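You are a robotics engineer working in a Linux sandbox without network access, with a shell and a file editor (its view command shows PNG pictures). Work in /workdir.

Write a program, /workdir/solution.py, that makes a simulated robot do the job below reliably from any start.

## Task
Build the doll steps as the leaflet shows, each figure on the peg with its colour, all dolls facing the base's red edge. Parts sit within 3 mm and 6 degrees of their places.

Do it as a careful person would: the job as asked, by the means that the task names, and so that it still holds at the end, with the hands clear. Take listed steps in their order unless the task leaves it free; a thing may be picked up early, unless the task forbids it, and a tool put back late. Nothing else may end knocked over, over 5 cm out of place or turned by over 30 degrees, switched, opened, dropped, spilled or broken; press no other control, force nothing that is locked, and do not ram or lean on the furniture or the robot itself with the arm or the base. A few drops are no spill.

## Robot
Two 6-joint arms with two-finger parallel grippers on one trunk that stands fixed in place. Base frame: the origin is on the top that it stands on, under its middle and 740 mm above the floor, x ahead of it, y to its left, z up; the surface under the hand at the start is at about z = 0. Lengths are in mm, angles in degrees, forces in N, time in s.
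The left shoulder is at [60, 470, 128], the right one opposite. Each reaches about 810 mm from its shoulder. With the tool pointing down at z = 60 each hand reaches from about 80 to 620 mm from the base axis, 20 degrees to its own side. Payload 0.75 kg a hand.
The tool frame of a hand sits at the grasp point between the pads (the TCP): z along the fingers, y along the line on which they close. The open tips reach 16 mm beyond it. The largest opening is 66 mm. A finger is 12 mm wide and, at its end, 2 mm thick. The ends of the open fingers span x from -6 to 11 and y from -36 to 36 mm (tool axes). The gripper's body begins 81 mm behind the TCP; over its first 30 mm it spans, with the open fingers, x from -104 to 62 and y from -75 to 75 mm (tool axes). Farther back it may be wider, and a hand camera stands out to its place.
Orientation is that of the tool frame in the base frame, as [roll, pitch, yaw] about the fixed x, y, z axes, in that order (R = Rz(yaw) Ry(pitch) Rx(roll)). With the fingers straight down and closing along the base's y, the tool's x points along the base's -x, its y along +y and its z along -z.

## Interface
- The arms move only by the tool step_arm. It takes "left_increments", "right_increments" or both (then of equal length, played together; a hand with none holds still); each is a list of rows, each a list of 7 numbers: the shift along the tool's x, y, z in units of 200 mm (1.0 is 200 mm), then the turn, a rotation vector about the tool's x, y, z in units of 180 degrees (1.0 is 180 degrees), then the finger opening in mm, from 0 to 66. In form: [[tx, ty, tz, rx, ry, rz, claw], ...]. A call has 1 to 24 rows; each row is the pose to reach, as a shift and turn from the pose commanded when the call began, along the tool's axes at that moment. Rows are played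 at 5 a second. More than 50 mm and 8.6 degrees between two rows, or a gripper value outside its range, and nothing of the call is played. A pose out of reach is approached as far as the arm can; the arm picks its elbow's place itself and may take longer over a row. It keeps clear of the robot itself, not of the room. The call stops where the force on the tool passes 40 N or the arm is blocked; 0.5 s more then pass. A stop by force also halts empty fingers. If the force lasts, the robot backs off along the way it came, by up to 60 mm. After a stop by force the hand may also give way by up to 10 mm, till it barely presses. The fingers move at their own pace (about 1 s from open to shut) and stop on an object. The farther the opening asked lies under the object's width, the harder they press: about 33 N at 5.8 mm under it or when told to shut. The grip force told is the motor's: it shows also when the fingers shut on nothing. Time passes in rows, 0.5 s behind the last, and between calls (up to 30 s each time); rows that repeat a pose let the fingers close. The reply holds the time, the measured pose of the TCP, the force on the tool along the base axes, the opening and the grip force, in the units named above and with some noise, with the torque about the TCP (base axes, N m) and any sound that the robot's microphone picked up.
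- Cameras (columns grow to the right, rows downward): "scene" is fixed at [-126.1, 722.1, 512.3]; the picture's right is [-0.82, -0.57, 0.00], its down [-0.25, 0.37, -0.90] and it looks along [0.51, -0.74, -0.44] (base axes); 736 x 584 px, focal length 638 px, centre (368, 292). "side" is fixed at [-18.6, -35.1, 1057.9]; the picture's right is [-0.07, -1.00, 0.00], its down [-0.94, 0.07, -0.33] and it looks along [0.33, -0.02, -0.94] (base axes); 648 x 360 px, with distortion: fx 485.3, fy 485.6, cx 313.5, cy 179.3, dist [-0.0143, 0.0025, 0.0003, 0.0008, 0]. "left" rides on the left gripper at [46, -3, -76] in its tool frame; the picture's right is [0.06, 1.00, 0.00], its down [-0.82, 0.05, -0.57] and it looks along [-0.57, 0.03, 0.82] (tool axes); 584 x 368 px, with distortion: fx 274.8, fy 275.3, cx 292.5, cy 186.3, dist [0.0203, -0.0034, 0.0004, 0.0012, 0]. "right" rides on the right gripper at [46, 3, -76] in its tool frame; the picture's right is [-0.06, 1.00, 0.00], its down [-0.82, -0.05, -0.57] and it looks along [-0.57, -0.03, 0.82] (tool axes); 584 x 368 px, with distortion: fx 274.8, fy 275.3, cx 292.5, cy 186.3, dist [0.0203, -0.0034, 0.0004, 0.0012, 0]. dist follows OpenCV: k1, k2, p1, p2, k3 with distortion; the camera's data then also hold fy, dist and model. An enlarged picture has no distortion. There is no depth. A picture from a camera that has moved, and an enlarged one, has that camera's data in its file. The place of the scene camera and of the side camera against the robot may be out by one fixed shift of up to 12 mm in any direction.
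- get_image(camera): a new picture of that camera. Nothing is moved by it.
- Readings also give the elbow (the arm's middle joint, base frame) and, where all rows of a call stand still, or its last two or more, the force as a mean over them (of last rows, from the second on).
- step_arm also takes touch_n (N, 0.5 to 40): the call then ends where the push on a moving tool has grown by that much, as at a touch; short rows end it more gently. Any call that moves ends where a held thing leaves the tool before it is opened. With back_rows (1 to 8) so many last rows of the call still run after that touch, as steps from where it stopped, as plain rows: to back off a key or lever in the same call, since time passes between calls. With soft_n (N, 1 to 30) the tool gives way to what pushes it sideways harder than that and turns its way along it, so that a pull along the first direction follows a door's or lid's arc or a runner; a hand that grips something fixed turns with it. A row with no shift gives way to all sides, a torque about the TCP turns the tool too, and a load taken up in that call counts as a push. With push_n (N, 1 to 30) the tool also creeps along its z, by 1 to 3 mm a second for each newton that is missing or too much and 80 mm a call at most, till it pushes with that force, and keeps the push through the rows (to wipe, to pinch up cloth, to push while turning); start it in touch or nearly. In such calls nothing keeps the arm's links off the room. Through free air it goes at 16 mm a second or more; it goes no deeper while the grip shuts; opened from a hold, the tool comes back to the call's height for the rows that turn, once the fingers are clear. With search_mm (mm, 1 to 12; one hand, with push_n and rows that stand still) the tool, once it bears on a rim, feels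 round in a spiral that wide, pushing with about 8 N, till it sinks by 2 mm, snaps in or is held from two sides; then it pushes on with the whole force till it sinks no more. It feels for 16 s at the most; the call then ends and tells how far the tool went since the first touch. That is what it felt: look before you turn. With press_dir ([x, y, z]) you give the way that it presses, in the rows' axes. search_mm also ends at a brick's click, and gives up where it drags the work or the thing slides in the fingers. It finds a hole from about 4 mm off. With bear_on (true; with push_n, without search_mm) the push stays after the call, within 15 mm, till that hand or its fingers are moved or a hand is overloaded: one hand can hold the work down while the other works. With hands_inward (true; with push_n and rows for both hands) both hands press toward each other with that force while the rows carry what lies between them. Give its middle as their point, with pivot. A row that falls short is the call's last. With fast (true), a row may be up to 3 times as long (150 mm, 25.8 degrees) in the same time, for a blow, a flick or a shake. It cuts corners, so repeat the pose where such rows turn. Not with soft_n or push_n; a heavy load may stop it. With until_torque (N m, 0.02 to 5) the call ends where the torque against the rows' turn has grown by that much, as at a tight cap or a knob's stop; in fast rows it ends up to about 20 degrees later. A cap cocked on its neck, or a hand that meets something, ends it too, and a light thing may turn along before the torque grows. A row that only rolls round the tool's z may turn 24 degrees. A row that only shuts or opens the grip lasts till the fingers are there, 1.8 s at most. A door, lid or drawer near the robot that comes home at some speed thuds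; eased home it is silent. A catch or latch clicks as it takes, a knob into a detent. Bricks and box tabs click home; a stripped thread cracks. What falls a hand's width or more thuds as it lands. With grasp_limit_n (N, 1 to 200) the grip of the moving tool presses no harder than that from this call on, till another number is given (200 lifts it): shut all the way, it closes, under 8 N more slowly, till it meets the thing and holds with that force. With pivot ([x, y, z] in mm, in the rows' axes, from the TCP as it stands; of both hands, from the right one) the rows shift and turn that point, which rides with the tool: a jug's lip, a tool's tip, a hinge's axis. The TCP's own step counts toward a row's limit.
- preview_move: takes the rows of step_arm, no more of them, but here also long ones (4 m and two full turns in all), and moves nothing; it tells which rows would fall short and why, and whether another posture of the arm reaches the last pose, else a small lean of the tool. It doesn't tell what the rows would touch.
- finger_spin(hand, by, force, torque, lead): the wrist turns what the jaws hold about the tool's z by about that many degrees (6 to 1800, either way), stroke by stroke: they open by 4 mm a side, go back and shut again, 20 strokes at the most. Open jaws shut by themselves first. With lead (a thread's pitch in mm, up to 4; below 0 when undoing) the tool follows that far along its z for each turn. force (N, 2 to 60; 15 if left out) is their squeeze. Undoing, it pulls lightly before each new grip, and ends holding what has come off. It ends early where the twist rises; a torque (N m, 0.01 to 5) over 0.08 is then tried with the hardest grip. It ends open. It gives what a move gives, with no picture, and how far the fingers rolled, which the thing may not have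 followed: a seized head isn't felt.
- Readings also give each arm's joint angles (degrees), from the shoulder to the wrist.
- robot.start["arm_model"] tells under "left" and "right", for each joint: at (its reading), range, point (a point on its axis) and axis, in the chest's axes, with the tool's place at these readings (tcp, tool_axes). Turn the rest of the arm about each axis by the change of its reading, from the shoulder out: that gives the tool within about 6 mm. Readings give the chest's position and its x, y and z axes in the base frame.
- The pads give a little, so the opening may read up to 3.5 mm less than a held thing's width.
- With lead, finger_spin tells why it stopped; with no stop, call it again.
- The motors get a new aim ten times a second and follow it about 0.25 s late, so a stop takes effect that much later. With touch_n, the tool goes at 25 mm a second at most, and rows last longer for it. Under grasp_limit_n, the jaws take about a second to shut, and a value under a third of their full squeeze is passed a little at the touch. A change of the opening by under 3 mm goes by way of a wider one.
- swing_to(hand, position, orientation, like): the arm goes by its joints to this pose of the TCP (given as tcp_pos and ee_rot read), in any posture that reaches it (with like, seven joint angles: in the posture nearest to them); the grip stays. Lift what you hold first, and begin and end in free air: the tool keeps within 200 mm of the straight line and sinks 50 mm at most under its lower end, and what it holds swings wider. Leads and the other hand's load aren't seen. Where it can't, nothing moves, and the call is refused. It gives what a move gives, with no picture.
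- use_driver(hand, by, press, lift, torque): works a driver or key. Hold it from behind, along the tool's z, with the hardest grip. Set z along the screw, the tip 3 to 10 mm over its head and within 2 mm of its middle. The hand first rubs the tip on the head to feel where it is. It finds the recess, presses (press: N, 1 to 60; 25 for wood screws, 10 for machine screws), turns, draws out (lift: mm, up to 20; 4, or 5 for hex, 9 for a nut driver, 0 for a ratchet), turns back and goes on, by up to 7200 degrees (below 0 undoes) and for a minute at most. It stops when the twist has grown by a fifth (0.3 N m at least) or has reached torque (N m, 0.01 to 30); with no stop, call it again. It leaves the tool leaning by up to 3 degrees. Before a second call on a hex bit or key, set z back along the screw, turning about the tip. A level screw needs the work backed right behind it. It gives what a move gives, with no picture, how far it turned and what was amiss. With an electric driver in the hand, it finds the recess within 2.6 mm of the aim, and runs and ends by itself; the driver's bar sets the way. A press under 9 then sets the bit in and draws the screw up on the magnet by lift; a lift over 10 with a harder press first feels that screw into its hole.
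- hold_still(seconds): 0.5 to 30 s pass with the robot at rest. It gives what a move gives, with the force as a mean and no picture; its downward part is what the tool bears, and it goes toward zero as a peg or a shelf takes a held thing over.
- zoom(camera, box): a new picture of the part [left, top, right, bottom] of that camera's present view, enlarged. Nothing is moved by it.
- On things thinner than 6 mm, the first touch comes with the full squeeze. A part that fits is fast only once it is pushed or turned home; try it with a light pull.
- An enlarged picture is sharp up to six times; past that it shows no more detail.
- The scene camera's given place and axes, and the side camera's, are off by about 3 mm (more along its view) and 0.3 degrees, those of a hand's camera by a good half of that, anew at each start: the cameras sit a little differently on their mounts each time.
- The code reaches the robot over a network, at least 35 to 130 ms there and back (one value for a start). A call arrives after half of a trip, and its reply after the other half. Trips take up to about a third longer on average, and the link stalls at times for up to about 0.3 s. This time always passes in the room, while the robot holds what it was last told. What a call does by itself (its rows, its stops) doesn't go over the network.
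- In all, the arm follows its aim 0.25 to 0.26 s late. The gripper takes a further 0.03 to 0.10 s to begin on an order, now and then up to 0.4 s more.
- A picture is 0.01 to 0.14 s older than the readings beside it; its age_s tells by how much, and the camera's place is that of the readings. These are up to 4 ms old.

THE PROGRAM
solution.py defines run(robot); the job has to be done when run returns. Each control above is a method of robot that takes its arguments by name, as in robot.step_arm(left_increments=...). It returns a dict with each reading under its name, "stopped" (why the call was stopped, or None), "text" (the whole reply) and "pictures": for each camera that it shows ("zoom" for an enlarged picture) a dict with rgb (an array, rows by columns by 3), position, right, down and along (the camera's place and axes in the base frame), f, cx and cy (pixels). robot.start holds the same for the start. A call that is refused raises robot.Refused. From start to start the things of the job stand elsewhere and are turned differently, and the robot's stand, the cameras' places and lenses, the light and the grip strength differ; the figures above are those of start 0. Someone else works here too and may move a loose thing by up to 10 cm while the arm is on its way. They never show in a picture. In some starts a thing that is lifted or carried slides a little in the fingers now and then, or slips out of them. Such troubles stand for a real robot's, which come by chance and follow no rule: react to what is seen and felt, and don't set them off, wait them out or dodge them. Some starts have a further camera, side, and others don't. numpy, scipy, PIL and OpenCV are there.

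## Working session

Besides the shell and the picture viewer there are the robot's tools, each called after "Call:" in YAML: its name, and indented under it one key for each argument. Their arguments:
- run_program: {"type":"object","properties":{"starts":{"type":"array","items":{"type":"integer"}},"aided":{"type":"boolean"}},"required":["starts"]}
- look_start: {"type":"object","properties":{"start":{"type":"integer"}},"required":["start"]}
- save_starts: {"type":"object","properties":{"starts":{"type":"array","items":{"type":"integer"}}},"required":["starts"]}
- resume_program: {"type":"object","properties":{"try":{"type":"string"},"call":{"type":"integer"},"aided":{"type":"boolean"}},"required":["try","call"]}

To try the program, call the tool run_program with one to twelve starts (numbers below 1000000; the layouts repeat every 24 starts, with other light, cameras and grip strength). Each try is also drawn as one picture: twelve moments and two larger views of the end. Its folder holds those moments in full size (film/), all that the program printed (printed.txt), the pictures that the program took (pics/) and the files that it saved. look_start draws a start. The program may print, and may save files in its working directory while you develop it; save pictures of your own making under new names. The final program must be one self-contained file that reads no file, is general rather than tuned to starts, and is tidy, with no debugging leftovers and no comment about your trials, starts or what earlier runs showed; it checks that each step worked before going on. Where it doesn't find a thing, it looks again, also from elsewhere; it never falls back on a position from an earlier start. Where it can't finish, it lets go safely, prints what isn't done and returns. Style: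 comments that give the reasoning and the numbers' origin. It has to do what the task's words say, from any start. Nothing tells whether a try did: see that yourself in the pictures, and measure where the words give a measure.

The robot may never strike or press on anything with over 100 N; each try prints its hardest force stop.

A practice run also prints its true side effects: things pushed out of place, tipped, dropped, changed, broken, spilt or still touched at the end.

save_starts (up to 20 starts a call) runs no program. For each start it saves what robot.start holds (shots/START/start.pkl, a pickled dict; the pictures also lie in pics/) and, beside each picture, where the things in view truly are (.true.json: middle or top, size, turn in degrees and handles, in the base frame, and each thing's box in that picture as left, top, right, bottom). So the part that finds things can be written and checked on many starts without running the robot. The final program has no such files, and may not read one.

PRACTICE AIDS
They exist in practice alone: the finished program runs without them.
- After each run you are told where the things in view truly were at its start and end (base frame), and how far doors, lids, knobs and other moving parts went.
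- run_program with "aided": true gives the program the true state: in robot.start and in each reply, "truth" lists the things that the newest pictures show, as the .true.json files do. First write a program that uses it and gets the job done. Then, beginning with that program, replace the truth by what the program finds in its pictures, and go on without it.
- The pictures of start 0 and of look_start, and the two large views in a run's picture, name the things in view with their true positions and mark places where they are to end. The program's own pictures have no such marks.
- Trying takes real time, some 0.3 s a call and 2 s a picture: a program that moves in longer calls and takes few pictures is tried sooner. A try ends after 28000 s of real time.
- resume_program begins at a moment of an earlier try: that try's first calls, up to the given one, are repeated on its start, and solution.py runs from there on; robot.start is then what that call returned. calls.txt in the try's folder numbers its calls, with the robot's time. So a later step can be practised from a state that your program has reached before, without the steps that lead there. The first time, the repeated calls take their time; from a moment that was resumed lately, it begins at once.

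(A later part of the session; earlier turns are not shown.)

```bash
cd /workdir; cat src/k_plan.py src/g_bench.py
```

```text
from j_search import *


def figure_grasps(figure):
    """The ways to hold a figure as it now lies. Widths are those that the shut fingers read."""
    if figure.upright:
        # A doll is taken by its head, the pot by its belly; at 25 degrees the camera sees the face.
        for turn, tilt in product(range(-180, 180, 15), (25, 33, 17, 42, 8)):
            if figure.kind == "doll":
                yield Grasp(abs(turn) / 60 + abs(tilt - 25) / 10, down((0, 0, HEAD_Z), 90 + turn, tilt), 19, 37)
            else:
                yield Grasp(abs(tilt - 25) / 10, down((0, 0, 23), 90, tilt), 32, 48, turn * DEG)
        return
    # From above, with the fingertips. Fingers that point to its foot can stand it up.
    height, width = (31, 21) if figure.kind == "doll" else (19, 32)
    spin = np.arctan2(-figure.T[2, 0], figure.T[2, 1]) + np.pi
    for aside, tilt, roll, short, extra in product(
            (0, -15, 15, -30, 30), (52, 44, 62, 90, 115, 130), (0, np.pi), (6, 9, 12), (20, 13)):
        T = down((0, 0, height), 90, tilt) @ flat(0, 0, -short, roll)
        yield Grasp(abs(aside) / 10 + abs(tilt - 52) / 20 + roll / 3 + short / 6 - extra / 10, T, width,
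                    width + extra, spin + aside * DEG)


@cache
def working_grasps(kind):
    """The ways to hold a side, a tread or the arch for its joint: from above, over its centre of mass."""
    if kind == "tread":
        # Rolled a little, the palm keeps off the arch in the next rack. Off its rack, the grip is shallower.
        return [Grasp(abs(x) / 25 + heading / 180 + abs(tilt - 20) / 10 + abs(roll) / 10 + (z - 11) / 3,
                      down((x, 0, z + 0.4 * abs(roll)), heading, tilt) @ pose(rot_x(roll * DEG)), 51, OPEN)
                for x, z, heading, tilt, roll in product((0, -25, 25), (11, 18.7), (0, 180), (20, 28, 12, 38),
                                                         (0, -5, 5, -7, 7))]
    points, across, width = ([(0, 15, 55), (0, 30, 85)], 90, 8) if kind == "side" else ([(0, 0, 94)], 0, 7)
    return [Grasp(k + flip / 180 + abs(tilt - 22) / 10, down(point, across + flip, tilt), width, width + 17)
            for (k, point), flip, tilt in product(enumerate(points), (0, 180), (22, 30, 12, 40))]


@cache
def passing_grasps(kind):
    """The ways to pick up such a part when it has fallen over, and to hold it for the other hand."""
    x, y, z = np.eye(3)
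    # Each is a point, the way of the fingers, the line on which they close, and the width there.
    if kind == "tread":
        holds = [((at, 0, 4 - 7 * k), k * z, y, 51) for at, k in product((-65, 65), (-1, 1))]
    elif kind == "side":
        holds = [((0, 15, 20), z, x, 8), ((0, 55, 40), -y, x, 8)]
        for k in (-1, 1):
            holds += [((12.5 * k, 54, 84), -k * x, y, 53), ((12.5 * k, -40, 17.5), -k * x, z, 34)]
    else:
        holds = []
        for a, k in product(np.array([90, 55, 125, 25, 155]) * DEG, (-1, 1)):
            point, out = arch_line(a), unit(64 * np.cos(a) * x + SIDE_X * np.sin(a) * z)
            holds += [(point + 12 * k * y, -k * y, out, 17), (point, k * out, y, 7)]
    return [Grasp(3 + abs(tilt) / 20 + short, pose(np.c_[np.cross(line, way), line, way] @ rot_y(tilt * DEG), point)
                  @ flat(0, 0, -short, roll), width, min(width + 18, OPEN))
            for (point, way, line, width), tilt, roll, short in product(holds, (0, -20, 20), (0, np.pi), (0, 1.5, 3))]


def hands_apart(one, other):
    """The room between two hands that hold the same part with these grasps."""
    a, b = hand_balls(one.opening), hand_balls(other.opening)
    return np.min(cdist(apply(one.T, a[:, :3]), apply(other.T, b[:, :3])) - a[:, 3:] - b[:, 3])


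class Planner(Search):
    """Choosing a grasp and the place to go with it."""

    # Half the base's diagonal, 158 mm, fits between the racks only round this point of the tray.
    HUB = shift(0, -15, TRAY_TOP)

    def site(self):
        """Where the steps are built. Turned by 30 degrees, their front looks at the right shoulder, and
        the left arm lays the treads along their length. Both arms reach best on the robot's middle line."""
        x, y, z = (self.tray.T @ self.HUB)[:3, 3]
        return self.base.T if self.base.seated else flat(x, y - np.clip(y, -12, 12), z, -30 * DEG)

    def base_path(self):
        """The base's way to its site in steps of 12 mm or 5 degrees: to the hub, round, and on."""
        hub, site = (self.tray.T @ self.HUB)[:3, 3], self.site()
        yaw = yaw_of(self.base.T)
        turn = wrap(yaw_of(site) - yaw)
        stops = [np.r_[self.base.T[:2, 3], hub[2], yaw], np.r_[site[:3, 3], yaw + turn]]
        if abs(turn) > 12 * DEG:
            stops[1:1] = [np.r_[hub, yaw], np.r_[hub, yaw + turn]]
        path = stops[:1]
        for a, b in zip(stops, stops[1:]):
            path += list(np.linspace(a, b, int(np.linalg.norm((b - a) / [12, 12, 12, 5 * DEG]) + 1.8))[1:])
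        return [flat(*p) for p in path]

    def in_the_way(self, points, spare=0):
        """Whether figures at these points would be swept by the base, or not stand in front of the steps."""
        points = np.c_[points[:, :2], np.full(len(points), TRAY_TOP + 10)]
        swept = np.min([self.base.shape.distance(apply(inv(T), points)) for T in self.base_path()], 0)
        return (swept < 45 + spare) | (apply(inv(self.site()), points)[:, 1] > -135 - spare)

    def spots(self, figure):
        """Up to twelve free and level places for a figure, the best first, each with its cost."""
        xy = np.array(list(product(range(130, 541, 15), range(-520, 0, 15))), float)
        ring = 22 * np.array([(np.cos(a), np.sin(a)) for a in np.arange(16) * np.pi / 8])
        heights = Ground([self.room, self.tray]).under(xy[:, None] + np.vstack([ring, ring / 2, [0, 0]]))
        z = np.where(heights[:, 0] > TRAY_TOP / 2, TRAY_TOP, 0)
        column = np.stack([np.c_[xy, z + height, np.full(len(z), 30)] for height in (15, 50)], 1)
        free = self.room_for(column, (self.room, self.guard, self.tray, figure)).min(1) + 30
        # At 330 mm from its shoulder, the right hand can come from nearly all sides.
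        cost = abs(np.linalg.norm(xy - self.right.shoulder[:2], axis=1) - 330) / 70 + (70 - free) / 12
        good = (abs(heights - z[:, None]).max(1) < 1.5) & (free > 34) & ~self.in_the_way(xy, 15)
        chosen = []
        for i in np.flatnonzero(good)[np.argsort(cost[good])]:
            if len(chosen) < 12 and all(np.linalg.norm(xy[i] - p[:2]) > 50 for _, p in chosen):
                chosen.append((cost[i], np.r_[xy[i], z[i]]))
        return chosen

    def fits(self, arm, part, T, width, ignore=()):
        """The hand's clearance when it brings the part to, or takes it from, the tool pose T."""
        return self.reach(arm, [T, T @ BACK, shift(0, 0, 38) @ T], width, [part, *ignore])

    def stopovers(self, part):
        """Where a figure can be put down on the way to its peg, as groups of poses, the best first."""
        handy, upright, lying = [], [], []
        for cost, p in self.spots(part):
            away = np.arctan2(*(p - self.right.shoulder)[1::-1])
            for turn in range(-180, 180, 30):
                T = flat(*p, away + (turn - 90) * DEG)
                # Handy: the right hand can take it from the front, as it has to for the peg.
                front = down((0, 0, HEAD_Z if part.kind == "doll" else 23), 90, 25)
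                ready = self.fits(self.right, part, T @ front, 50) > (8 if part.kind == "doll" else 2)
                (handy if ready else upright).append((cost + abs(turn) / 90, T))
                # One that cannot be stood up from here is laid with its head toward the right arm.
                if not part.upright and abs(turn) <= 60:
                    R = rot_z(away + np.pi + turn * DEG - np.arctan2(part.T[1, 2], part.T[0, 2])) @ part.T[:3, :3]
                    lowest = np.min((part.shape.points - part.shape.centre) @ R[2])
                    lying.append((cost + abs(turn) / 90, pose(R, p - [0, 0, lowest] - R @ part.shape.centre)))
        return [[T for _, T in sorted(group, key=lambda c: c[0])] for group in (handy, upright, lying)]

    def can_seat(self, arm, part, grasp, seat):
        """A part goes in with the hand over its middle, and a doll with its face toward the camera."""
        hold = grasp.T
        if hold[2, 2] > -np.cos(44 * DEG) or abs(hold[0, 3]) > 40:
            return False
        if part.figure and (arm is not self.right or abs(hold[1, 1]) > np.sin(50 * DEG) or hold[0, 1] > 0):
            return False
        return self.fits(arm, part, seat @ hold, grasp.width + 12) > 0.5

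    def seaters(self, arm, part, seat):
        return [g for g in sorted(working_grasps(part.kind), key=lambda g: g.cost) if self.can_seat(arm, part, g, seat)]

    def options(self, part, ignore=()):
        """The grasps that an arm can reach now, the best first."""
        found = []
        grasps = figure_grasps(part) if part.figure else working_grasps(part.kind) + passing_grasps(part.kind)
        for grasp, arm in product(grasps, self.arms):
            T = part.T @ flat(0, 0, 0, grasp.spin) @ grasp.T
            room = self.fits(arm, part, T, grasp.opening, ignore) if T[2, 2] < -0.5 else -1
            if room > 0.3:
                usual = self.left if part.kind in ("tread", "arch") else self.right
                found.append((grasp.cost + max(6 - room, 0) / 3 + 2 * (arm is not usual), arm, grasp))
        return [(arm, grasp) for _, arm, grasp in sorted(found, key=lambda o: o[0])]

    def plans(self, part, seat, ignore=()):
        """Each arm and grasp with which the part can go on: straight to the seat if possible, else
        a figure to a stopover and a large part to the other hand."""
        options = self.options(part, ignore)
        if seat is not None:
            yield from ((arm, grasp) for arm, grasp in options if self.can_seat(arm, part, grasp, seat))
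        if not part.figure:
            seaters = {arm: self.seaters(self.other(arm), part, seat)[:20] for arm in self.arms}
            yield from sorted(options, key=lambda o: not any(hands_apart(o[1], g) > 12 for g in seaters[o[0]]))
            return
        for group in self.stopovers(part) if options else ():
            for arm, grasp in options[:60]:
                spin = flat(0, 0, 0, grasp.spin)
                if any(self.fits(arm, part, (T if T[2, 2] > 0.99 else T @ spin) @ grasp.T, grasp.width + 12) > 1.5
                       for T in group):
                    yield arm, grasp

    def takeovers(self, giver, seat):
        """Grasps with which the other hand can take over what the giver holds: first those for the
        joint, then those that leave room for the giver to take it back for the joint."""
        part, hold = giver.held, giver.grasp
        yield from [g for g in self.seaters(self.other(giver), part, seat) if hands_apart(hold, g) > 12][:6]
        back = self.seaters(giver, part, seat)[:6]
        rooms = [(min(hands_apart(hold, g), max(hands_apart(g, b) for b in back), 25) - g.cost
                  - np.linalg.norm(g.T[:3, 3] - part.shape.skin[0].mean(0)) / 20, g)
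                 for g in passing_grasps(part.kind) if back and hands_apart(hold, g) > 12]
        yield from [g for _, g in sorted(rooms, key=lambda r: -r[0])[:8]]

    def meeting(self, giver, grasp):
        """A tool pose for the giver, in free air, at which the other hand reaches the grasp; or None."""
        part, taker, found = giver.held, self.other(giver), []
        for turn in Rotation.random(2500, self.rng).as_matrix():
            T = pose(turn, self.rng.uniform((200, -100, 150), (400, 100, 300)) - turn @ part.shape.centre)
            q = []
            for arm, hold in ((giver, giver.grasp.T), (taker, grasp.T)):
                q += [arm.solve(T @ hold @ back, spare=8) for back in (np.eye(4), BACK) if all(p is not None for p in q)]
            if any(p is None for p in q) or max(np.max(abs(q[k] - q[k + 1])) for k in (0, 2)) > 35 * DEG:
                continue
            ours, theirs = self.balls(giver, q[0], OPEN), taker.balls(q[3], OPEN)
            links = np.min(cdist(ours[:, :3], theirs[-13:, :3]) - ours[:, 3:] - theirs[-13:, 3])
            if min(links, self.room_for(np.vstack([ours, theirs]), [part]).min()) > 30:
                # Little swinging of the part, and a taker that looks down, as it was calibrated.
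                found.append((np.linalg.norm(q[0] - giver.q) + 2 * (T @ grasp.T)[2, 2], T @ giver.grasp.T))
        return min(found, key=lambda f: f[0])[1] if found else None

    def base_stroke(self):
        """The arm, the grasp on a groove's outer wall, and the poses of the longest drag along the path."""
        path, best = self.base_path(), (1, None)
        for arm, x, y, heading, tilt in product(self.arms[::-1], (-122.5, 122.5), (0, -30, 30, -60, 60), (-90, 90), (25, 10)):
            T, steps = down((x, y, BASE_TOP + 9), heading, tilt), 0
            while steps < len(path) and self.reach(
                    arm, [path[max(steps - 1, 0)] @ T, path[steps] @ T, path[steps] @ T @ BACK], 15, [self.base]) > 2:
                steps += 1
            if steps > best[0]:
                best = (steps, (arm, Grasp(0, T, 11, 15), path[:steps]))
            if steps == len(path):
                break
        if best[1] is None:
            raise NoWay("no hand reaches the base")
        return best[1]
from f_find import *


class NoWay(Trouble):
    """A move could not be planned; nothing has moved."""


def down(p, heading=0.0, tilt=0.0):
    """A tool pose with the fingers tilted from straight down toward the heading (degrees).

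    The camera is then on the near side, beneath the hand, and looks the same way.
    """
    return pose(rot_z(heading * DEG) @ rot_y(np.pi - tilt * DEG), p)


class Bench:
    """What stands where, and the moves that keep clear of it."""

    def __init__(self, robot):
        self.arms = self.left, self.right = Arm(robot, "left"), Arm(robot, "right")
        self.room, self.tray = Body("room", room_shape(), np.eye(4)), Body("tray", tray_shape(), np.eye(4))
        self.guard = Body("guard", guard_shape(), np.eye(4))
        self.eyes = Eyes(robot, self.arms, self.tray)
        # Things can be seen and hit; a fog is only a space in which something unseen may stand.
        self.things, self.fog = [], []
        self.rng = np.random.default_rng(0)

    def other(self, arm):
        return self.arms[arm is self.left]

    def balls(self, arm, q, width):
        balls = arm.balls(q, width)
        if arm.held:
            load = arm.held.shape.balls
            balls = np.vstack([balls, np.c_[apply(arm.tool(q) @ arm.held.local, load[:, :3]), load[:, 3]]])
        return balls

    def room_for(self, balls, ignore=()):
        """Each ball's distance from the nearest thing that stands about, up to 40 mm."""
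        points, radius = balls[..., :3].reshape(-1, 3), balls[..., 3].ravel()
        least = np.full(len(points), 40.0)
        for body in [self.room, self.guard, *self.things, *self.fog]:
            if body not in ignore:
                p = apply(inv(body.T), points)
                beyond = np.maximum(body.shape.lo - p, p - body.shape.hi).max(1)
                i = np.flatnonzero(beyond - radius < least)
                if len(i):
                    least[i] = np.minimum(least[i], body.shape.distance(p[i]) - radius[i])
        return least.reshape(balls.shape[:-1])

    def apart(self, arm, balls):
        """Each ball's distance from the other arm, less 15 mm for both arms' errors and the robot's guard."""
        other = self.other(arm)
        theirs = other.balls(other.q, other.width)
        nearest = (cdist(balls[..., :3].reshape(-1, 3), theirs[:, :3]) - theirs[:, 3]).min(1)
        return nearest.reshape(balls.shape[:-1]) - balls[..., 3] - 15

    def clearance(self, arm, path, width):
        """For each set of readings, how far the arm and its load keep from everything else."""
        balls = np.array([self.balls(arm, q, width) for q in path])
        return np.minimum(self.room_for(balls, [arm.held]), self.apart(arm, balls)).min(1)

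    def reach(self, arm, poses, width, ignore=()):
        """The empty hand's least clearance over these poses; far below zero if one is out of reach.

        Only the fingertips are placed to a millimetre, so all else counts as 3 mm thicker.
        """
        path = []
        for T in poses:
            path.append(arm.solve(T, spare=3))
            if path[-1] is None or np.max(abs(path[-1] - path[0])) > 60 * DEG:
                return -100.0
        balls = np.array([arm.balls(q, width) for q in path])
        return np.min(self.room_for(balls, ignore) - 3 * (balls[..., 3] > 3))

    def route(self, arm, goal, width):
        """Readings to pass on the way to the goal: straight, over the top, or by a random detour."""
        ends = np.array([arm.q, goal])
        at_ends = self.clearance(arm, ends, width)
        if at_ends[1] < 0:
            raise NoWay(f"no room for the {arm.name} arm")

        def steps(change):
            """A change of the joints, in steps that move the hand by 12 mm at the most."""
            return np.linalg.norm(change * [1, 1, 0.8, 0.4, 0.4, 0.25], axis=-1) / (1.2 * DEG)

        def clear(stops, margin):
            path = np.vstack([np.linspace(a, b, int(steps(b - a)) + 2)[1:] for a, b in zip(stops, stops[1:])])
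            # Near an end that is itself tight, less room will do.
            need = np.minimum(margin, np.min(at_ends - 2 + margin / 12 * steps(path[:, None] - ends), 1))
            return all(np.all(self.clearance(arm, path[k::6], width) >= need[k::6])
                       for k in (3, 0, 5, 1, 4, 2) if k < len(path))

        def above(q, height):
            for back in (0, 0.5, 1):
                T = arm.tool(q)
                inward = unit(arm.shoulder - T[:3, 3]) * [1, 1, 0] * back * height
                raised = arm.solve(shift(*inward) @ shift(0, 0, height) @ T)
                if raised is not None and np.max(abs(raised - q)) < 70 * DEG:
                    return raised
            return q

        def detour(margin):
            """Grows a tree of free moves from each end, mostly upward, till the two can be joined."""
            trees = [[ends[0]]], [[goal]]
            for k in range(160):
                aim = ends[0] + self.rng.uniform() * (goal - ends[0])
                aim = np.clip(aim + self.rng.normal([0, -20, 5, 0, 0, 0], [20, 20, 25, 30, 25, 50]) * DEG, LOWEST, HIGHEST)
                way = min(trees[k % 2], key=lambda w: steps(w[-1] - aim))
                way = [*way, way[-1] + (aim - way[-1]) * min(1, self.rng.uniform(5, 25) / steps(aim - way[-1]))]
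                if clear(way[-2:], margin):
                    trees[k % 2].append(way)
                    back = min(trees[1 - k % 2], key=lambda w: steps(w[-1] - way[-1]))
                    if clear([way[-1], back[-1]], margin):
                        return (way + back[::-1])[::-1 if k % 2 else 1]
            return None

        for margin in (22, 11):
            for heights in ((0, 0), (40, 40), (100, 30), (30, 100), (110, 110), (190, 60), (60, 190), (190, 190)):
                stops = [ends[0], *(above(q, h) for q, h in zip(ends, heights) if h), goal]
                if clear(stops, margin):
                    return stops[1:]
            stops = detour(margin)
            if stops:
                for k in range(len(stops) - 2, 0, -1):
                    if clear([stops[k - 1], stops[k + 1]], margin):
                        del stops[k]
                TRACE("detour", arm.name, margin, len(stops))
                return stops[1:]
        raise NoWay(f"no clear way for the {arm.name} arm")

    def park(self, arm, pushy=True):
        self.travel(arm, down((270, arm.shoulder[1] * 0.92, 270)), OPEN, pushy)

    def make_room(self, arm, T):
        """Sends the other arm away if it is near where this one is going to work."""
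        q = arm.solve(T)
        if q is not None and not self.other(arm).held and self.apart(arm, self.balls(arm, q, OPEN)).min() < 15:
            self.park(self.other(arm))

    def travel(self, arm, T, grip=None, pushy=True):
        """A free move to the tool pose T; if pushy, the other arm makes way when it has to."""
        arm.rest = np.eye(4)
        goal = arm.solve(T)
        if goal is None:
            raise NoWay(f"out of the {arm.name} arm's reach")
        width, other = arm.width if grip is None else max(arm.width, grip), self.other(arm)
        try:
            stops = self.route(arm, goal, width)
        except NoWay:
            if not pushy or other.held:
                raise
            self.park(other, False)
            stops = self.route(arm, goal, width)
        path = []
        for a, b in zip([arm.q, *stops], stops):
            fine = np.linspace(a, b, 13)
            poses = [arm.links(q)[2] for q in fine]
            rows = np.cumsum([0] + [max(np.divide(gap(A, B), (38, 7))) + 1e-9 for A, B in zip(poses, poses[1:])])
            # Short rows at both ends of a leg ease the hand off and in, and keep corners tight.
            n = int(rows[-1] + 2)
            share = np.cumsum(np.minimum(np.minimum(np.arange(n), np.arange(n)[::-1]) + 0.4, 1))
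            path += [a + (b - a) * s for s in np.interp(share / share[-1] * rows[-1], rows, np.linspace(0, 1, 13))]
        arm.follow([*path, goal], grip)

    def line(self, arm, *goals, step=12.0, grip=None, within=None):
        """Straight moves through these tool poses, step mm a row; in free air, to within so many mm."""
        poses = []
        for A, B in zip([arm.hand.T, *goals], goals):
            n = int(max(np.divide(gap(A, B), (step, step / 4)))) + 1
            poses += [between(A, B, (k + 1) / n) for k in range(n)]
        path = [arm.solve(T) for T in poses]
        if any(q is None for q in path) or np.max(abs(np.diff([arm.q, *path], axis=0))) > 25 * DEG:
            raise NoWay(f"out of the {arm.name} arm's reach")
        arm.follow([*path, path[-1]], grip)
        TRACE("line", arm.name, (arm.hand.T - goals[-1])[:3, 3], (arm.q - path[-1]) / DEG, arm.force)
        if within:
            self.settle(arm, goals[-1], np.zeros((1, 3)), within, within)

    def stiff(self, arm, goal, marks):
        """Readings that put the marks (tool frame) where the goal has them, with the wrist left still.

        The wrist sticks and slips by half a degree, 2 mm at the fingers, so fine moves are left to
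        the three large joints. With two marks, the last joint sets the heading.
        """
        q = arm.solve(goal)
        if q is None:
            raise NoWay(f"out of the {arm.name} arm's reach")
        joints, middle = [0, 1, 2, 5][:2 + len(marks)], marks.mean(0)
        q = np.where(abs(q - arm.q) < 0.6 * DEG, arm.q, q)

        def miss(q):
            T = arm.tool(q)
            return np.r_[apply(T, middle) - apply(goal, middle), yaw_of(T @ inv(goal))][:len(joints)]

        for _ in range(2):
            now = miss(q)
            J = np.array([miss(q + 1e-5 * np.eye(6)[j]) - now for j in joints]).T / 1e-5
            q[joints] -= np.linalg.solve(J, now)
        return q

    def settle(self, arm, goal, marks, across, up, hover=0.0):
        """Brings the marks to within across mm sideways and up mm in height of their places.

        With hover, the shoulder stays so many mm short, and turning it alone ends the way.
        """
        for attempt in range(10):
            q = self.stiff(arm, goal, marks)
            lever = np.linalg.norm((goal[:3, 3] - arm.shoulder)[:2])
            off = apply(arm.tool(np.r_[arm.q[0], q[1], arm.q[2:]]), marks) - apply(goal, marks)
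            q[1] -= hover / lever
            high = (apply(arm.hand.T, marks) - apply(goal, marks))[:, 2].mean() - hover
            TRACE("settle", attempt, off[:, :2].ravel(), round(high, 1))
            # A stubborn joint is not worth more than a few tries, so the demand eases.
            ease = max(1, attempt / 4)
            if np.linalg.norm(off[:, :2], axis=1).max() < across * ease and abs(high) < up * ease:
                break
            arm.nudge(q, np.r_[0.5 * across / lever, 0.6 * up / lever, min(across, up) / 500, 0.01, 0.01, across / 200])

    def face(self, arm, points, distances, tilts, prefer=None, ignore=()):
        """Moves the open hand to a near place from which its camera sees the most of these points.

        The fingers fill much of the picture, so the points are aimed at the band above the tips.
        prefer gives an extra cost for a heading (radians). Returns the heading chosen.
        """
        view = self.eyes.view(arm, {"rgb": np.zeros((372, 584, 3)), "f": 280.0, "cx": 293, "cy": 188}, OPEN, False)
        other = self.other(arm)
        theirs = other.balls(other.q, other.width)
        middle, options = points.mean(0), []
        for heading, tilt, distance in product(range(-180, 180, 15), tilts, distances):
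            T = down(middle, heading, tilt) @ shift(*(distance * np.array([0.2, 0, -0.98]) - view.mount[:3, 3]))
            q = arm.solve(T, spare=4)
            room = -1 if q is None else self.clearance(arm, [q], OPEN)[0]
            if room < 18:
                continue
            camera = T @ view.mount
            eye = camera[:3, 3]
            rays, far = unit(points - eye), np.linalg.norm(points - eye, axis=1)
            seen = view.usable(view.project(apply(inv(camera), points)))
            seen &= cast([b for b in self.things if b not in ignore], eye, rays)[0] > far - 8
            along = np.clip((theirs[:, :3] - eye) @ rays.T, 0, far)
            passing = np.linalg.norm(eye + along[..., None] * rays - theirs[:, None, :3], axis=2)
            seen &= np.all(passing > theirs[:, 3:] + 4, axis=0)
            cost = 8 * (1 - seen.mean()) + distance / 100 + 0.4 * np.max(abs(q - arm.q)) + max(30 - room, 0) / 20
            if seen.any():
                options.append((cost + (prefer(heading * DEG) if prefer else 0), T, heading, tilt, distance, seen.mean()))
        for _, T, heading, *why in sorted(options, key=lambda o: o[0])[:5]:
            TRACE("face", arm.name, heading, why)
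            try:
                self.travel(arm, T, OPEN, False)
                return heading * DEG
            except NoWay:
                pass
        raise NoWay(f"no place for the {arm.name} arm to look from")
```

```bash
cd /workdir; cat src/j_search.py src/f_find.py
```

```text
from i_hands import *

# Hand poses (x, y, z, heading, tilt) whose pictures together show the table as far as the arms reach.
OVERVIEW = {"left": [(250, 310, 300, 15, -15), (370, 130, 270, -45, 0), (260, 50, 300, 30, -15),
                     (310, 460, 300, -120, -15), (290, 520, 300, -105, -15)],
            "right": [(310, -120, 270, 60, 0), (170, -190, 270, 0, -15), (230, -270, 300, 0, -15),
                      (400, -420, 300, 60, -15), (360, -460, 300, 105, -15), (350, -540, 300, 120, -15),
                      (320, -540, 270, 15, -15)]}
# The ways a part can lie: turns about its x and y, and how far each may vary (degrees).
RESTS = {"base": [(0, 0, 0, 0)], "tread": [(0, 0, 0, 0), (0, 0, 6, 4), (180, 0, 6, 4)],
         "side": [(0, 0, 0, 0), (0, 90, 5, 6), (0, -90, 5, 6)], "arch": [(0, 0, 0, 0), (90, 0, 8, 4)],
         "doll": [(0, 0, 0, 0), (98, 0, 0, 0), (80, 0, 12, 0)], "pot": [(0, 0, 0, 0), (104, 0, 0, 0), (80, 0, 12, 0)]}


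class Search(Hands):
    """Finding the tray and the parts, at the start and whenever one has gone astray."""

    def __init__(self, robot):
        super().__init__(robot)
        self.base = Part("base", "base", base_shape())
        self.sides = [Part(name, "side", side_shape()) for name in ("first side", "second side")]
        self.treads = [Part(name, "tread", tread_shape(*colours)) for name, colours in TREADS.items()]
        self.arch = Part("arch", "arch", arch_shape())
        # In the order of searching: the colours that nothing else has come first.
        self.figures = {paint: Part("pot", "pot", pot_shape()) if paint == GREY else
                        Part(name + " doll", "doll", doll_shape(paint)) for name, paint in FIGURES.items()}
        self.racked = [*self.sides, *self.treads, self.arch]

    def still(self, view):
        """Frees a view from its hand, so that it stays true when the arm moves on."""
        view.hand = Body("past hand", None, view.hand.T)
        return view

    def overview(self, calibrated=True):
        views = []
        for arm in self.arms:
            self.park(self.other(arm))
            for x, y, z, heading, tilt in OVERVIEW[arm.name]:
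                for higher in (0, 50):
                    try:
                        self.travel(arm, down((x, y, z + higher), heading, tilt), OPEN)
                    except NoWay:
                        continue
                    view = self.eyes.snap(arm)
                    if calibrated:
                        self.measure([view])
                    views.append(self.still(view))
                    break
        return views

    def balance(self, arm, views):
        """Sets a camera's colours by the grey felt: the commonest tint near neutral."""
        rgb = np.vstack([cv2.blur(v.rgb, (5, 5))[::3, ::3][v.free[::3, ::3]] for v in views])
        rgb = rgb[np.all((rgb > 25) & (rgb < 235), 1)]
        tint, mode = np.log(rgb[:, ::2] / rgb[:, 1:2]), np.zeros(2)
        for radius in (0.3, 0.2, 0.15, 0.1, 0.1):
            near = np.linalg.norm(tint - mode, axis=1) < radius
            mode = np.median(tint[near], 0)
        # The pale wall and the leaflet share that tint; the felt is the darker third.
        gain = (110 / np.percentile(rgb[near, 1], 33) / np.exp([mode[0], 0, mode[1]])).astype(np.float32)
        self.eyes.gain[arm] *= gain
        for view in views:
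            view.brighten(gain)

    def find_tray(self, views):
        """The three coloured treads in their rack give the tray away; its edges then fix the arms."""
        treads = Shape()
        for name, (paint, _) in TREADS.items():
            treads.box(paint, (-124, 124), (-26, 26), (0, TREAD_TOP), shift(*RACKS[name]))
        treads.done()
        ground = Ground([Body("rack", slab_shape((0, 800), (-700, 700), treads.lo[2]), np.eye(4))])
        guesses = [best_poses(treads, RESTS["base"], [Evidence(v, [self.room], True)], ground)[0] for v in views]
        order = np.argsort([-score for _, score, _ in guesses])
        self.tray.local = guesses[order[0]][0]
        self.things = [self.tray, *self.racked]
        for part in self.racked:
            part.local, part.parent = shift(*RACKS[part.name]), self.tray
        # The first round teaches the filter; the others place each view with all that it has learnt.
        left = [views[k] for k in order]
        for last in (False, False, True):
            for view in views if last else list(left):
                view.hand.local = self.eyes.predict(view, self.eyes.state)
                result = self.eyes.locate([view], {}, self.things, self.things, learn=not last)
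                TRACE("fit", [view], result)
                if not last and result.found > 0.5:
                    left.remove(view)
        if len(left) > len(views) / 2:
            raise Trouble("the tray was not found")

    def find_leaflet(self, views):
        """The leaflet leans somewhere along the tray's back edge, where it is in the hands' way."""
        leaflet, tries = Body("leaflet", leaflet_shape(), np.eye(4), self.tray), []
        for x in range(-300, 301, 40):
            leaflet.local = shift(x, 212, 0) @ pose(rot_x(-35 * DEG))
            doubt = leaflet.doubt(self.tray.T @ shift(x, 212, 0), (20, 6, 0), (5, 0, 3))
            tries.append((fit(views, {leaflet: doubt}, [leaflet], [leaflet, *self.things]).score, leaflet.local))
        TRACE("leaflet", np.array([t[0] for t in tries]).round())
        leaflet.local = max(tries, key=lambda t: t[0])[1]
        self.things.append(leaflet)

    def ground(self):
        """What a part can rest on; nothing stays on top of the arch or of a figure."""
        return Ground([self.room] + [b for b in self.things
                                     if not (isinstance(b, Part) and (b.figure or b is self.arch))])

    def find(self, parts, views, near=None):
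        """Searches the views for parts whose places are unknown, and adds those found to the things."""
        ground = self.ground()
        evidence = [Evidence(v, [self.room, *self.things], not parts[0].figure) for v in views]
        for part in parts:
            guesses = best_poses(part.shape, RESTS[part.kind], evidence, ground, near, 1 if part.figure else 12)
            T, score, shown = guesses[0]
            TRACE("found", part.name, apply(T, part.shape.centre), np.arccos(T[2, 2].clip(-1, 1)) / DEG, score, shown)
            found = score > 0.2 and score > 0.3 * shown
            if found and not part.figure:
                # The colours of the woods differ little, so a large part's edges have the last word.
                support, T = max((self.trace(part, guess[0], views) for guess in guesses), key=lambda r: r[0])
                found = support > 0.45
            if found:
                part.put(T, self.tray)
                part.seated, part.yaw_doubt = False, np.pi * (part.kind == "doll")
                self.things.append(part)
                for e in evidence:
                    e.explain(part)

    def trace(self, part, T, views):
        """The share of a large part's edges that the views bear out near the guess T, and its pose then."""
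        body, lean = Part(part.name, part.kind, part.shape), 3.0 * (part.kind != "base")
        body.local = T
        for mm, degrees in ((12, 6), (3, 2)):
            result = fit(views, {body: body.level_doubt(mm, degrees, 2 * lean, lean)}, [body], [body, *self.things])
        TRACE("guess", body.middle, body.T[2, :3], result.seen[body], result.support[body])
        return result.support[body] * result.seen[body] / (result.seen[body] + 30), body.T

    def take_stock(self):
        """Finds everything. Till then, the hands keep above 150 mm, the height of the racked parts."""
        self.fog = [Body("fog", slab_shape((150, 700), (-660, 660), 150), np.eye(4))]
        views = self.overview(calibrated=False)
        self.fog = []
        for arm in self.arms:
            self.eyes.seat_camera(arm, [v for v in views if v.arm is arm])
            self.balance(arm, [v for v in views if v.arm is arm])
        self.find_tray(views)
        self.find_leaflet(views)
        result = fit(views, {p: p.level_doubt(1.5, 0.7) for p in self.racked}, self.racked, self.things)
        TRACE("fit", views[:1], result)
        self.find([self.base], views)
        self.find(list(self.figures.values()), views)

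    def look(self, points, distances, prefer=None, ignore=(), swap=False):
        """Brings a camera to bear on the points: the right one, unless they lie far to the left."""
        for arm in self.arms if (points[:, 1].mean() > 130) != swap else self.arms[::-1]:
            for _ in range(2):
                try:
                    return arm, self.face(arm, points, distances, (0, 15, 30, 45), prefer, ignore)
                except NoWay:
                    self.park(self.other(arm))
        raise NoWay("there is no place to look from")

    def look_round(self, part, headings):
        """One more view of the ground round a lost part's last place, from a heading not yet used."""
        place = np.r_[part.middle[:2], self.ground().under(part.middle[:2]) + 20]
        # A part is moved by 100 mm at the most; one that falls may roll about as far.
        wide = 100 + part.shape.radius
        ring = place + [(r * np.cos(a), r * np.sin(a), 0) for r in (20, 0.6 * wide) for a in np.arange(6) * 60 * DEG]
        self.fog = [Body("fog", Shape().disc(WOOD, *place[:2], 0, place[2] + part.shape.hi[2], wide).done(), np.eye(4))]
        try:
            arm, heading = self.look(ring, (230, 290, 350, 420), swap=len(headings) == 2,
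                                     prefer=lambda h: sum(4 * np.exp(-abs(wrap(h - k))) for k in headings))
        finally:
            self.fog = []
        headings.append(heading)
        view = self.eyes.snap(arm)
        self.measure([view])
        return self.still(view)

    def seek(self, part):
        """Finds a part anew: round its last place, from up to four sides, and failing that everywhere."""
        views, headings, before = [], [], part.middle
        riders = [b for b in self.things if b.rides_on(part)]
        self.things = [b for b in self.things if b not in riders]
        for _ in range(4 if riders else 0):
            with suppress(NoWay):
                views.append(self.look_round(part, headings))
            if len(views) > 1:
                self.find([part], views, (before, 110 + part.shape.radius))
                if part in self.things:
                    break
        if part not in self.things:
            self.find([part], views + self.overview())
        self.things += [b for b in riders if b is not part]
        if part not in self.things:
            raise Trouble(f"the {part.name} is not to be seen")
        # If it has not moved after all, its edges merely show badly in this light.
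        if np.linalg.norm(part.middle - before) < 8 and part.upright:
            part.share = 0.35

    def inspect(self, part):
        """A close look at a part, from the front if it is a doll whose heading is known."""
        front = yaw_of(part.T) + np.pi / 2
        known = part.kind == "doll" and part.upright and part.yaw_doubt < 45 * DEG
        arm, _ = self.look(part.corners(-3), (140, 180, 230) if part.figure else (260, 320),
                           (lambda h: abs(wrap(h - front))) if known else None, [part])
        self.confirm([self.eyes.snap(arm)], part)
        if part.figure:
            self.read_face(arm, part)
from f_eyes import *


# --------------------------------------------------------------------------------------
# Finding a part anew. Each pixel gives the odds that it shows a certain paint rather than
# what is known to lie behind it; a pose is as good as the odds summed over the part's skin.
# --------------------------------------------------------------------------------------
def colour_code(rgb):
    """One of 32 x 32 x 32 cells, on a root scale so that dark colours are told apart too."""
    k = (np.sqrt(np.clip(rgb, 0, 255)) * 2).astype(int)
    return (k[..., 0] * 32 + k[..., 1]) * 32 + k[..., 2]


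def colour_shares(codes):
    counts = np.bincount(codes, minlength=32 ** 3).astype(np.float32).reshape(32, 32, 32)
    return gaussian_filter(counts, 0.6).ravel() / (len(codes) + 1)


@cache
def paint_table(gain):
    """For each paint, the log share of each colour cell under light of all strengths, for a camera's gain."""
    rng, n, table = np.random.default_rng(0), 40000, []
    for colour in COLOURS:
        light = np.exp(rng.normal(-0.45, 0.32, (n, 1)) + rng.normal(0, 0.025, (n, 3)))
        # The wooden table throws warm light on things, and gloss adds white.
        light *= np.exp(rng.exponential(0.08, (n, 1)) * [1, 0.1, -1.2])
        rgb = np.hypot(colour, rng.lognormal(3.3, 0.8, (n, 1))) * light
        table.append(colour_shares(colour_code(np.minimum(rgb, 253 * np.array(gain)))))
    table[HEAD] = 0.6 * table[HEAD] + 0.4 * table[SKIN]
    return np.log(np.array(table) + 1e-6)


class Evidence:
    """A view, held against the scene that is known to be in it.

    The colours to expect of a wide surface are counted in the view itself, which allows for shadows
    and clutter. Where the part sought could fill much of the surface, the known paints serve.
    """

    def __init__(self, view, scene, fills=False):
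        self.view, self.camera, self.table = view, view.camera, paint_table(tuple(view.gain))
        width, height = view.size
        grid = np.stack(np.meshgrid(np.arange(1.5, width + 2, 4), np.arange(1.5, height + 2, 4)), -1)
        depth, label, _ = cast(scene, self.camera[:3, 3], view.rays(grid.reshape(-1, 2)) @ self.camera[:3, :3].T)

        def enlarged(cells):
            return np.kron(cells.reshape(grid.shape[:2]), np.ones((4, 4), cells.dtype))[:height, :width]

        self.depth, self.code, label = enlarged(np.minimum(depth, 1e4)), colour_code(view.rgb), enlarged(label)
        expected = np.full(self.code.shape, 2e-5)
        for paint in np.unique(label[view.free]):
            region = label == paint
            wide = not fills and paint in (NOTHING, WOOD, FELT, WHITE, BLACK) and np.sum(region & view.free) > 5000
            shares = colour_shares(self.code[region & view.free]) if wide else np.exp(self.table[paint])
            # The scene is a few pixels out, so near a border either side's colours are expected.
            region = cv2.dilate(region.astype(np.uint8), np.ones((7, 7))) > 0
            expected[region] = np.maximum(expected[region], shares[self.code[region]])
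        self.expected = np.log(expected)

    def odds(self, paint, row, column):
        return np.clip(self.table[paint, self.code[row, column]] - self.expected[row, column], -2, 3)

    def score(self, shape, R, p, count=150):
        """For many poses: the odds summed over the skin that shows, and the share of it that does."""
        points, paint, normal = (a[:count] for a in shape.skin)
        turn = (self.camera[:3, :3].T @ R).transpose(0, 2, 1)
        X = points @ turn + apply(inv(self.camera), p)[:, None]
        far = np.linalg.norm(X, axis=2)
        pixels = self.view.project(X)
        column, row = np.rint(np.clip(pixels, 0, self.view.size - 1)).astype(int).transpose(2, 0, 1)
        shows = self.view.usable(pixels) & (far < self.depth[row, column] + 10)
        # A point counts by the area that it takes up in the picture, and not at all near the outline.
        shows = shows * np.maximum(-1.7 * np.sum(normal @ turn * X, 2) / far - 0.3, 0)
        return np.mean(shows * self.odds(paint, row, column), 1), shows.mean(1)

    def explain(self, body):
        """Takes a found part's pixels out of the evidence for others."""
        points = apply(inv(self.camera) @ body.T, body.shape.points)
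        if points[:, 2].min() > 10:
            self.view = copy(self.view)
            self.view.hide(points)

    def hints(self, paint):
        """A row for each pixel that speaks for the paint: its weight, the eye, its ray, and how far that goes."""
        row, column = 2 * np.array(np.nonzero(self.view.free[::2, ::2] & (self.depth[::2, ::2] < 900)))
        weight = self.odds(paint, row, column) - 0.8
        rays = self.view.rays(np.c_[column, row]) @ self.camera[:3, :3].T
        return np.c_[weight ** 2, 0 * rays + self.camera[:3, 3], rays, self.depth[row, column]][weight > 0]


class Ground:
    """The height of the scene on a 3 mm grid over the work area."""
    FIRST, LAST = np.array([40.0, -640]), np.array([700.0, 600])

    def __init__(self, scene):
        x, y = np.meshgrid(*(np.arange(a, b + 3, 3) for a, b in zip(self.FIRST, self.LAST)), indexing="ij")
        eye = np.array([0, 0, 1e6])
        rays = unit(np.c_[x.ravel(), y.ravel(), 0 * x.ravel()] - eye)
        far, paint, _ = cast(scene, eye, rays)
        heights = np.clip(eye[2] + far * rays[:, 2], 0, 400).reshape(x.shape)
        # A figure sinks over a peg.
        self.heights = np.where(paint.reshape(x.shape) == PEG, minimum_filter(heights, 5), heights)

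    def under(self, xy):
        at = np.rint((np.clip(xy, self.FIRST, self.LAST) - self.FIRST) / 3).astype(int)
        return self.heights[at[..., 0], at[..., 1]]

    def rest(self, shape, R, xy):
        """Where the shape's origin is when, so turned, it rests with its centre over xy."""
        points = shape.balls[:, :3] - shape.centre
        points = points[::len(points) // 150 + 1] @ R.transpose(0, 2, 1)
        # Drawn in a little, so that a part does not seem to rest on what is merely beside it.
        z = np.max(self.under(xy[:, None] + 0.7 * points[..., :2]) - points[..., 2], 1)
        return np.c_[xy, z] - R @ shape.centre


def best_poses(shape, rests, evidence, ground, near=None, count=1):
    """Distinct poses that the evidence favours, the best first, with their scores and how much shows.

    rests lists the ways it may lie, as turns about its x and y and how far these may vary.
    near, a point and a distance, limits the search.
    """
    rng = np.random.default_rng(0)
    points, paints, _ = shape.skin
    rests, guesses = np.array(rests, float) * DEG, []

    def turns(x):
        return Rotation.from_euler("ZXY", x[:, 2:5]).as_matrix()

    def judge(x):
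        R = turns(x)
        p = ground.rest(shape, R, x[:, :2])
        score, shown = np.sum([e.score(shape, R, p) for e in evidence], 0)
        allowed = np.all((x[:, :2] > ground.FIRST) & (x[:, :2] < ground.LAST), 1) & (p[:, 2] < 175)
        if near is not None:
            allowed &= np.linalg.norm(x[:, :2] - near[0][:2], axis=1) < near[1]
        return np.where(allowed, score, -10), shown, p

    # First guesses put a random point of the skin on the ray of a pixel that has its paint.
    for paint in np.flatnonzero(np.bincount(paints) > 0.04 * len(paints)):
        hints, n = np.vstack([e.hints(paint) for e in evidence]), 500
        if len(hints):
            _, eye, ray, far = np.hsplit(rng.choice(hints, n, p=hints[:, 0] / hints[:, 0].sum()), (1, 4, 7))
            x = np.c_[np.zeros((n, 2)), rng.uniform(0, 2 * np.pi, n), rests[rng.integers(len(rests), size=n)]]
            R = turns(x)
            point = (R @ points[rng.choice(np.flatnonzero(paints == paint), n), :, None])[..., 0]
            # It lies before what the ray would hit; how far before follows from the ground beneath it.
            height = (eye + ray * far)[:, 2] + rng.uniform(5, 120, n)
            for _ in range(3):
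                hit = eye + ray * ((height - eye[:, 2]) / np.minimum(ray[:, 2], -0.05))[:, None]
                x[:, :2] = (hit - point + R @ shape.centre)[:, :2]
                height = (ground.rest(shape, R, x[:, :2]) + point)[:, 2]
            guesses.append(x)
    if not guesses:
        return [(np.eye(4), 0.0, 0.0)]
    x = np.vstack(guesses)
    # The best of each way of lying then climb on their own, in ever smaller random steps.
    score = judge(x)[0]
    x = np.vstack([x[np.argsort(-np.where(np.all(x[:, 3:] == r, 1), score, -20))[:36 // len(rests)]] for r in rests])
    for size, keep in zip((1, 1, 0.7, 0.5, 0.35, 0.25, 0.15, 0.1, 0.06), (36, 24, 16, 12, 8, 6, 4, 3, 1)):
        steps = size * np.c_[np.tile([0.16 * shape.radius] * 2 + [0.25], (len(x), 1)), x[:, 5:], 0 * x[:, 5:]]
        trial = x + steps * rng.normal(size=(min(400 // len(x), 30), len(x), 7))
        trial[0] = x
        score = judge(trial.reshape(-1, 7))[0].reshape(-1, len(x))
        x = trial[score.argmax(0), np.arange(len(x))][np.argsort(-score.max(0))]
        # One whose points lie within a tenth of the part's size of a better one's adds nothing.
        marks = points[:12] @ turns(x).transpose(0, 2, 1) + judge(x)[2][:, None]
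        twins = np.linalg.norm(marks[:, None] - marks, axis=3).mean(2) < 0.2 * shape.radius
        x = x[~np.tril(twins, -1).any(1)][:max(keep, count)]
    score, shown, p = judge(x)
    return [(pose(*T), s, n) for T, s, n in zip(zip(turns(x), p), score, shown)]


def facing(doll, view, scene):
    """The turn about its axis that lays the doll's model face on the one in the view, and its doubt.

    The head is unrolled into a map of azimuth and height, on which the turn is a shift.
    """
    azimuth, z = np.meshgrid(np.arange(360) * DEG, np.arange(44.6, 56, 0.3))
    ring = np.sqrt(HEAD_RADIUS ** 2 - (z - HEAD_Z) ** 2)
    out = np.stack([ring * np.sin(azimuth), -ring * np.cos(azimuth), z - HEAD_Z], -1)
    points, eye = apply(doll.T @ shift(0, 0, HEAD_Z), out), view.camera[:3, 3]
    pixels, rays = view.project(apply(inv(view.camera), points)), unit(points - eye)
    free = cast(scene, eye, rays.reshape(-1, 3))[0].reshape(z.shape) > np.linalg.norm(points - eye, axis=2) - 2
    square_on = -np.sum(out @ doll.T[:3, :3].T * rays, 2) / HEAD_RADIUS
    weight = np.clip(3 * square_on - 0.8, 0, 1) * free * view.usable(pixels)
    r, g, b = view.sample(pixels).transpose(2, 0, 1)

    def match(seen, model):
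        return np.fft.irfft(np.sum(np.fft.rfft(seen * weight) * np.fft.rfft(model).conj(), 0))

    # Even in shade, skin is yellower than hair by 35 grey levels; low down, the hair mirrors the dress.
    warm = np.clip((r + g - 2 * b - 36) / 10, -1, 1) * (z > 48)
    score = match(warm, abs(wrap(azimuth)) < HAIRLINE) / np.sum(z[:, 0] > 48)
    # Only the back of the head in view leaves a wide range of turns equally good.
    mean = np.average(np.exp(1j * azimuth[0]), weights=np.exp((score - score.max()) / 2))
    turn, doubt = np.angle(mean), np.sqrt(2 - 2 * min(abs(mean), 1))
    # The eyes, the bindi and the mouth are darker than the skin round them, and sharper marks.
    spots = sum(np.clip(3 * (size - np.hypot(ring * wrap(azimuth - a * DEG), z - h)) + 0.5, 0, 1) for a, h, size in SPOTS)
    light = np.log(g + 10)
    around = [gaussian_filter(x, (5, 10), mode=("nearest", "wrap")) for x in (light * weight, weight)]
    score = match(around[0] / (around[1] + 1e-6) - light, spots) / spots.sum()
    score = np.where(abs(wrap(azimuth[0] - turn)) < 10 * DEG + doubt, score, 0)
    TRACE("facing", doll.name, turn / DEG, doubt / DEG, float(score.max()))
    if score.max() > 0.15:
        return np.angle(np.sum(np.maximum(score - 0.7 * score.max(), 0) * np.exp(1j * azimuth[0]))), 1.5 * DEG
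    return turn, max(doubt, 3 * DEG)
```

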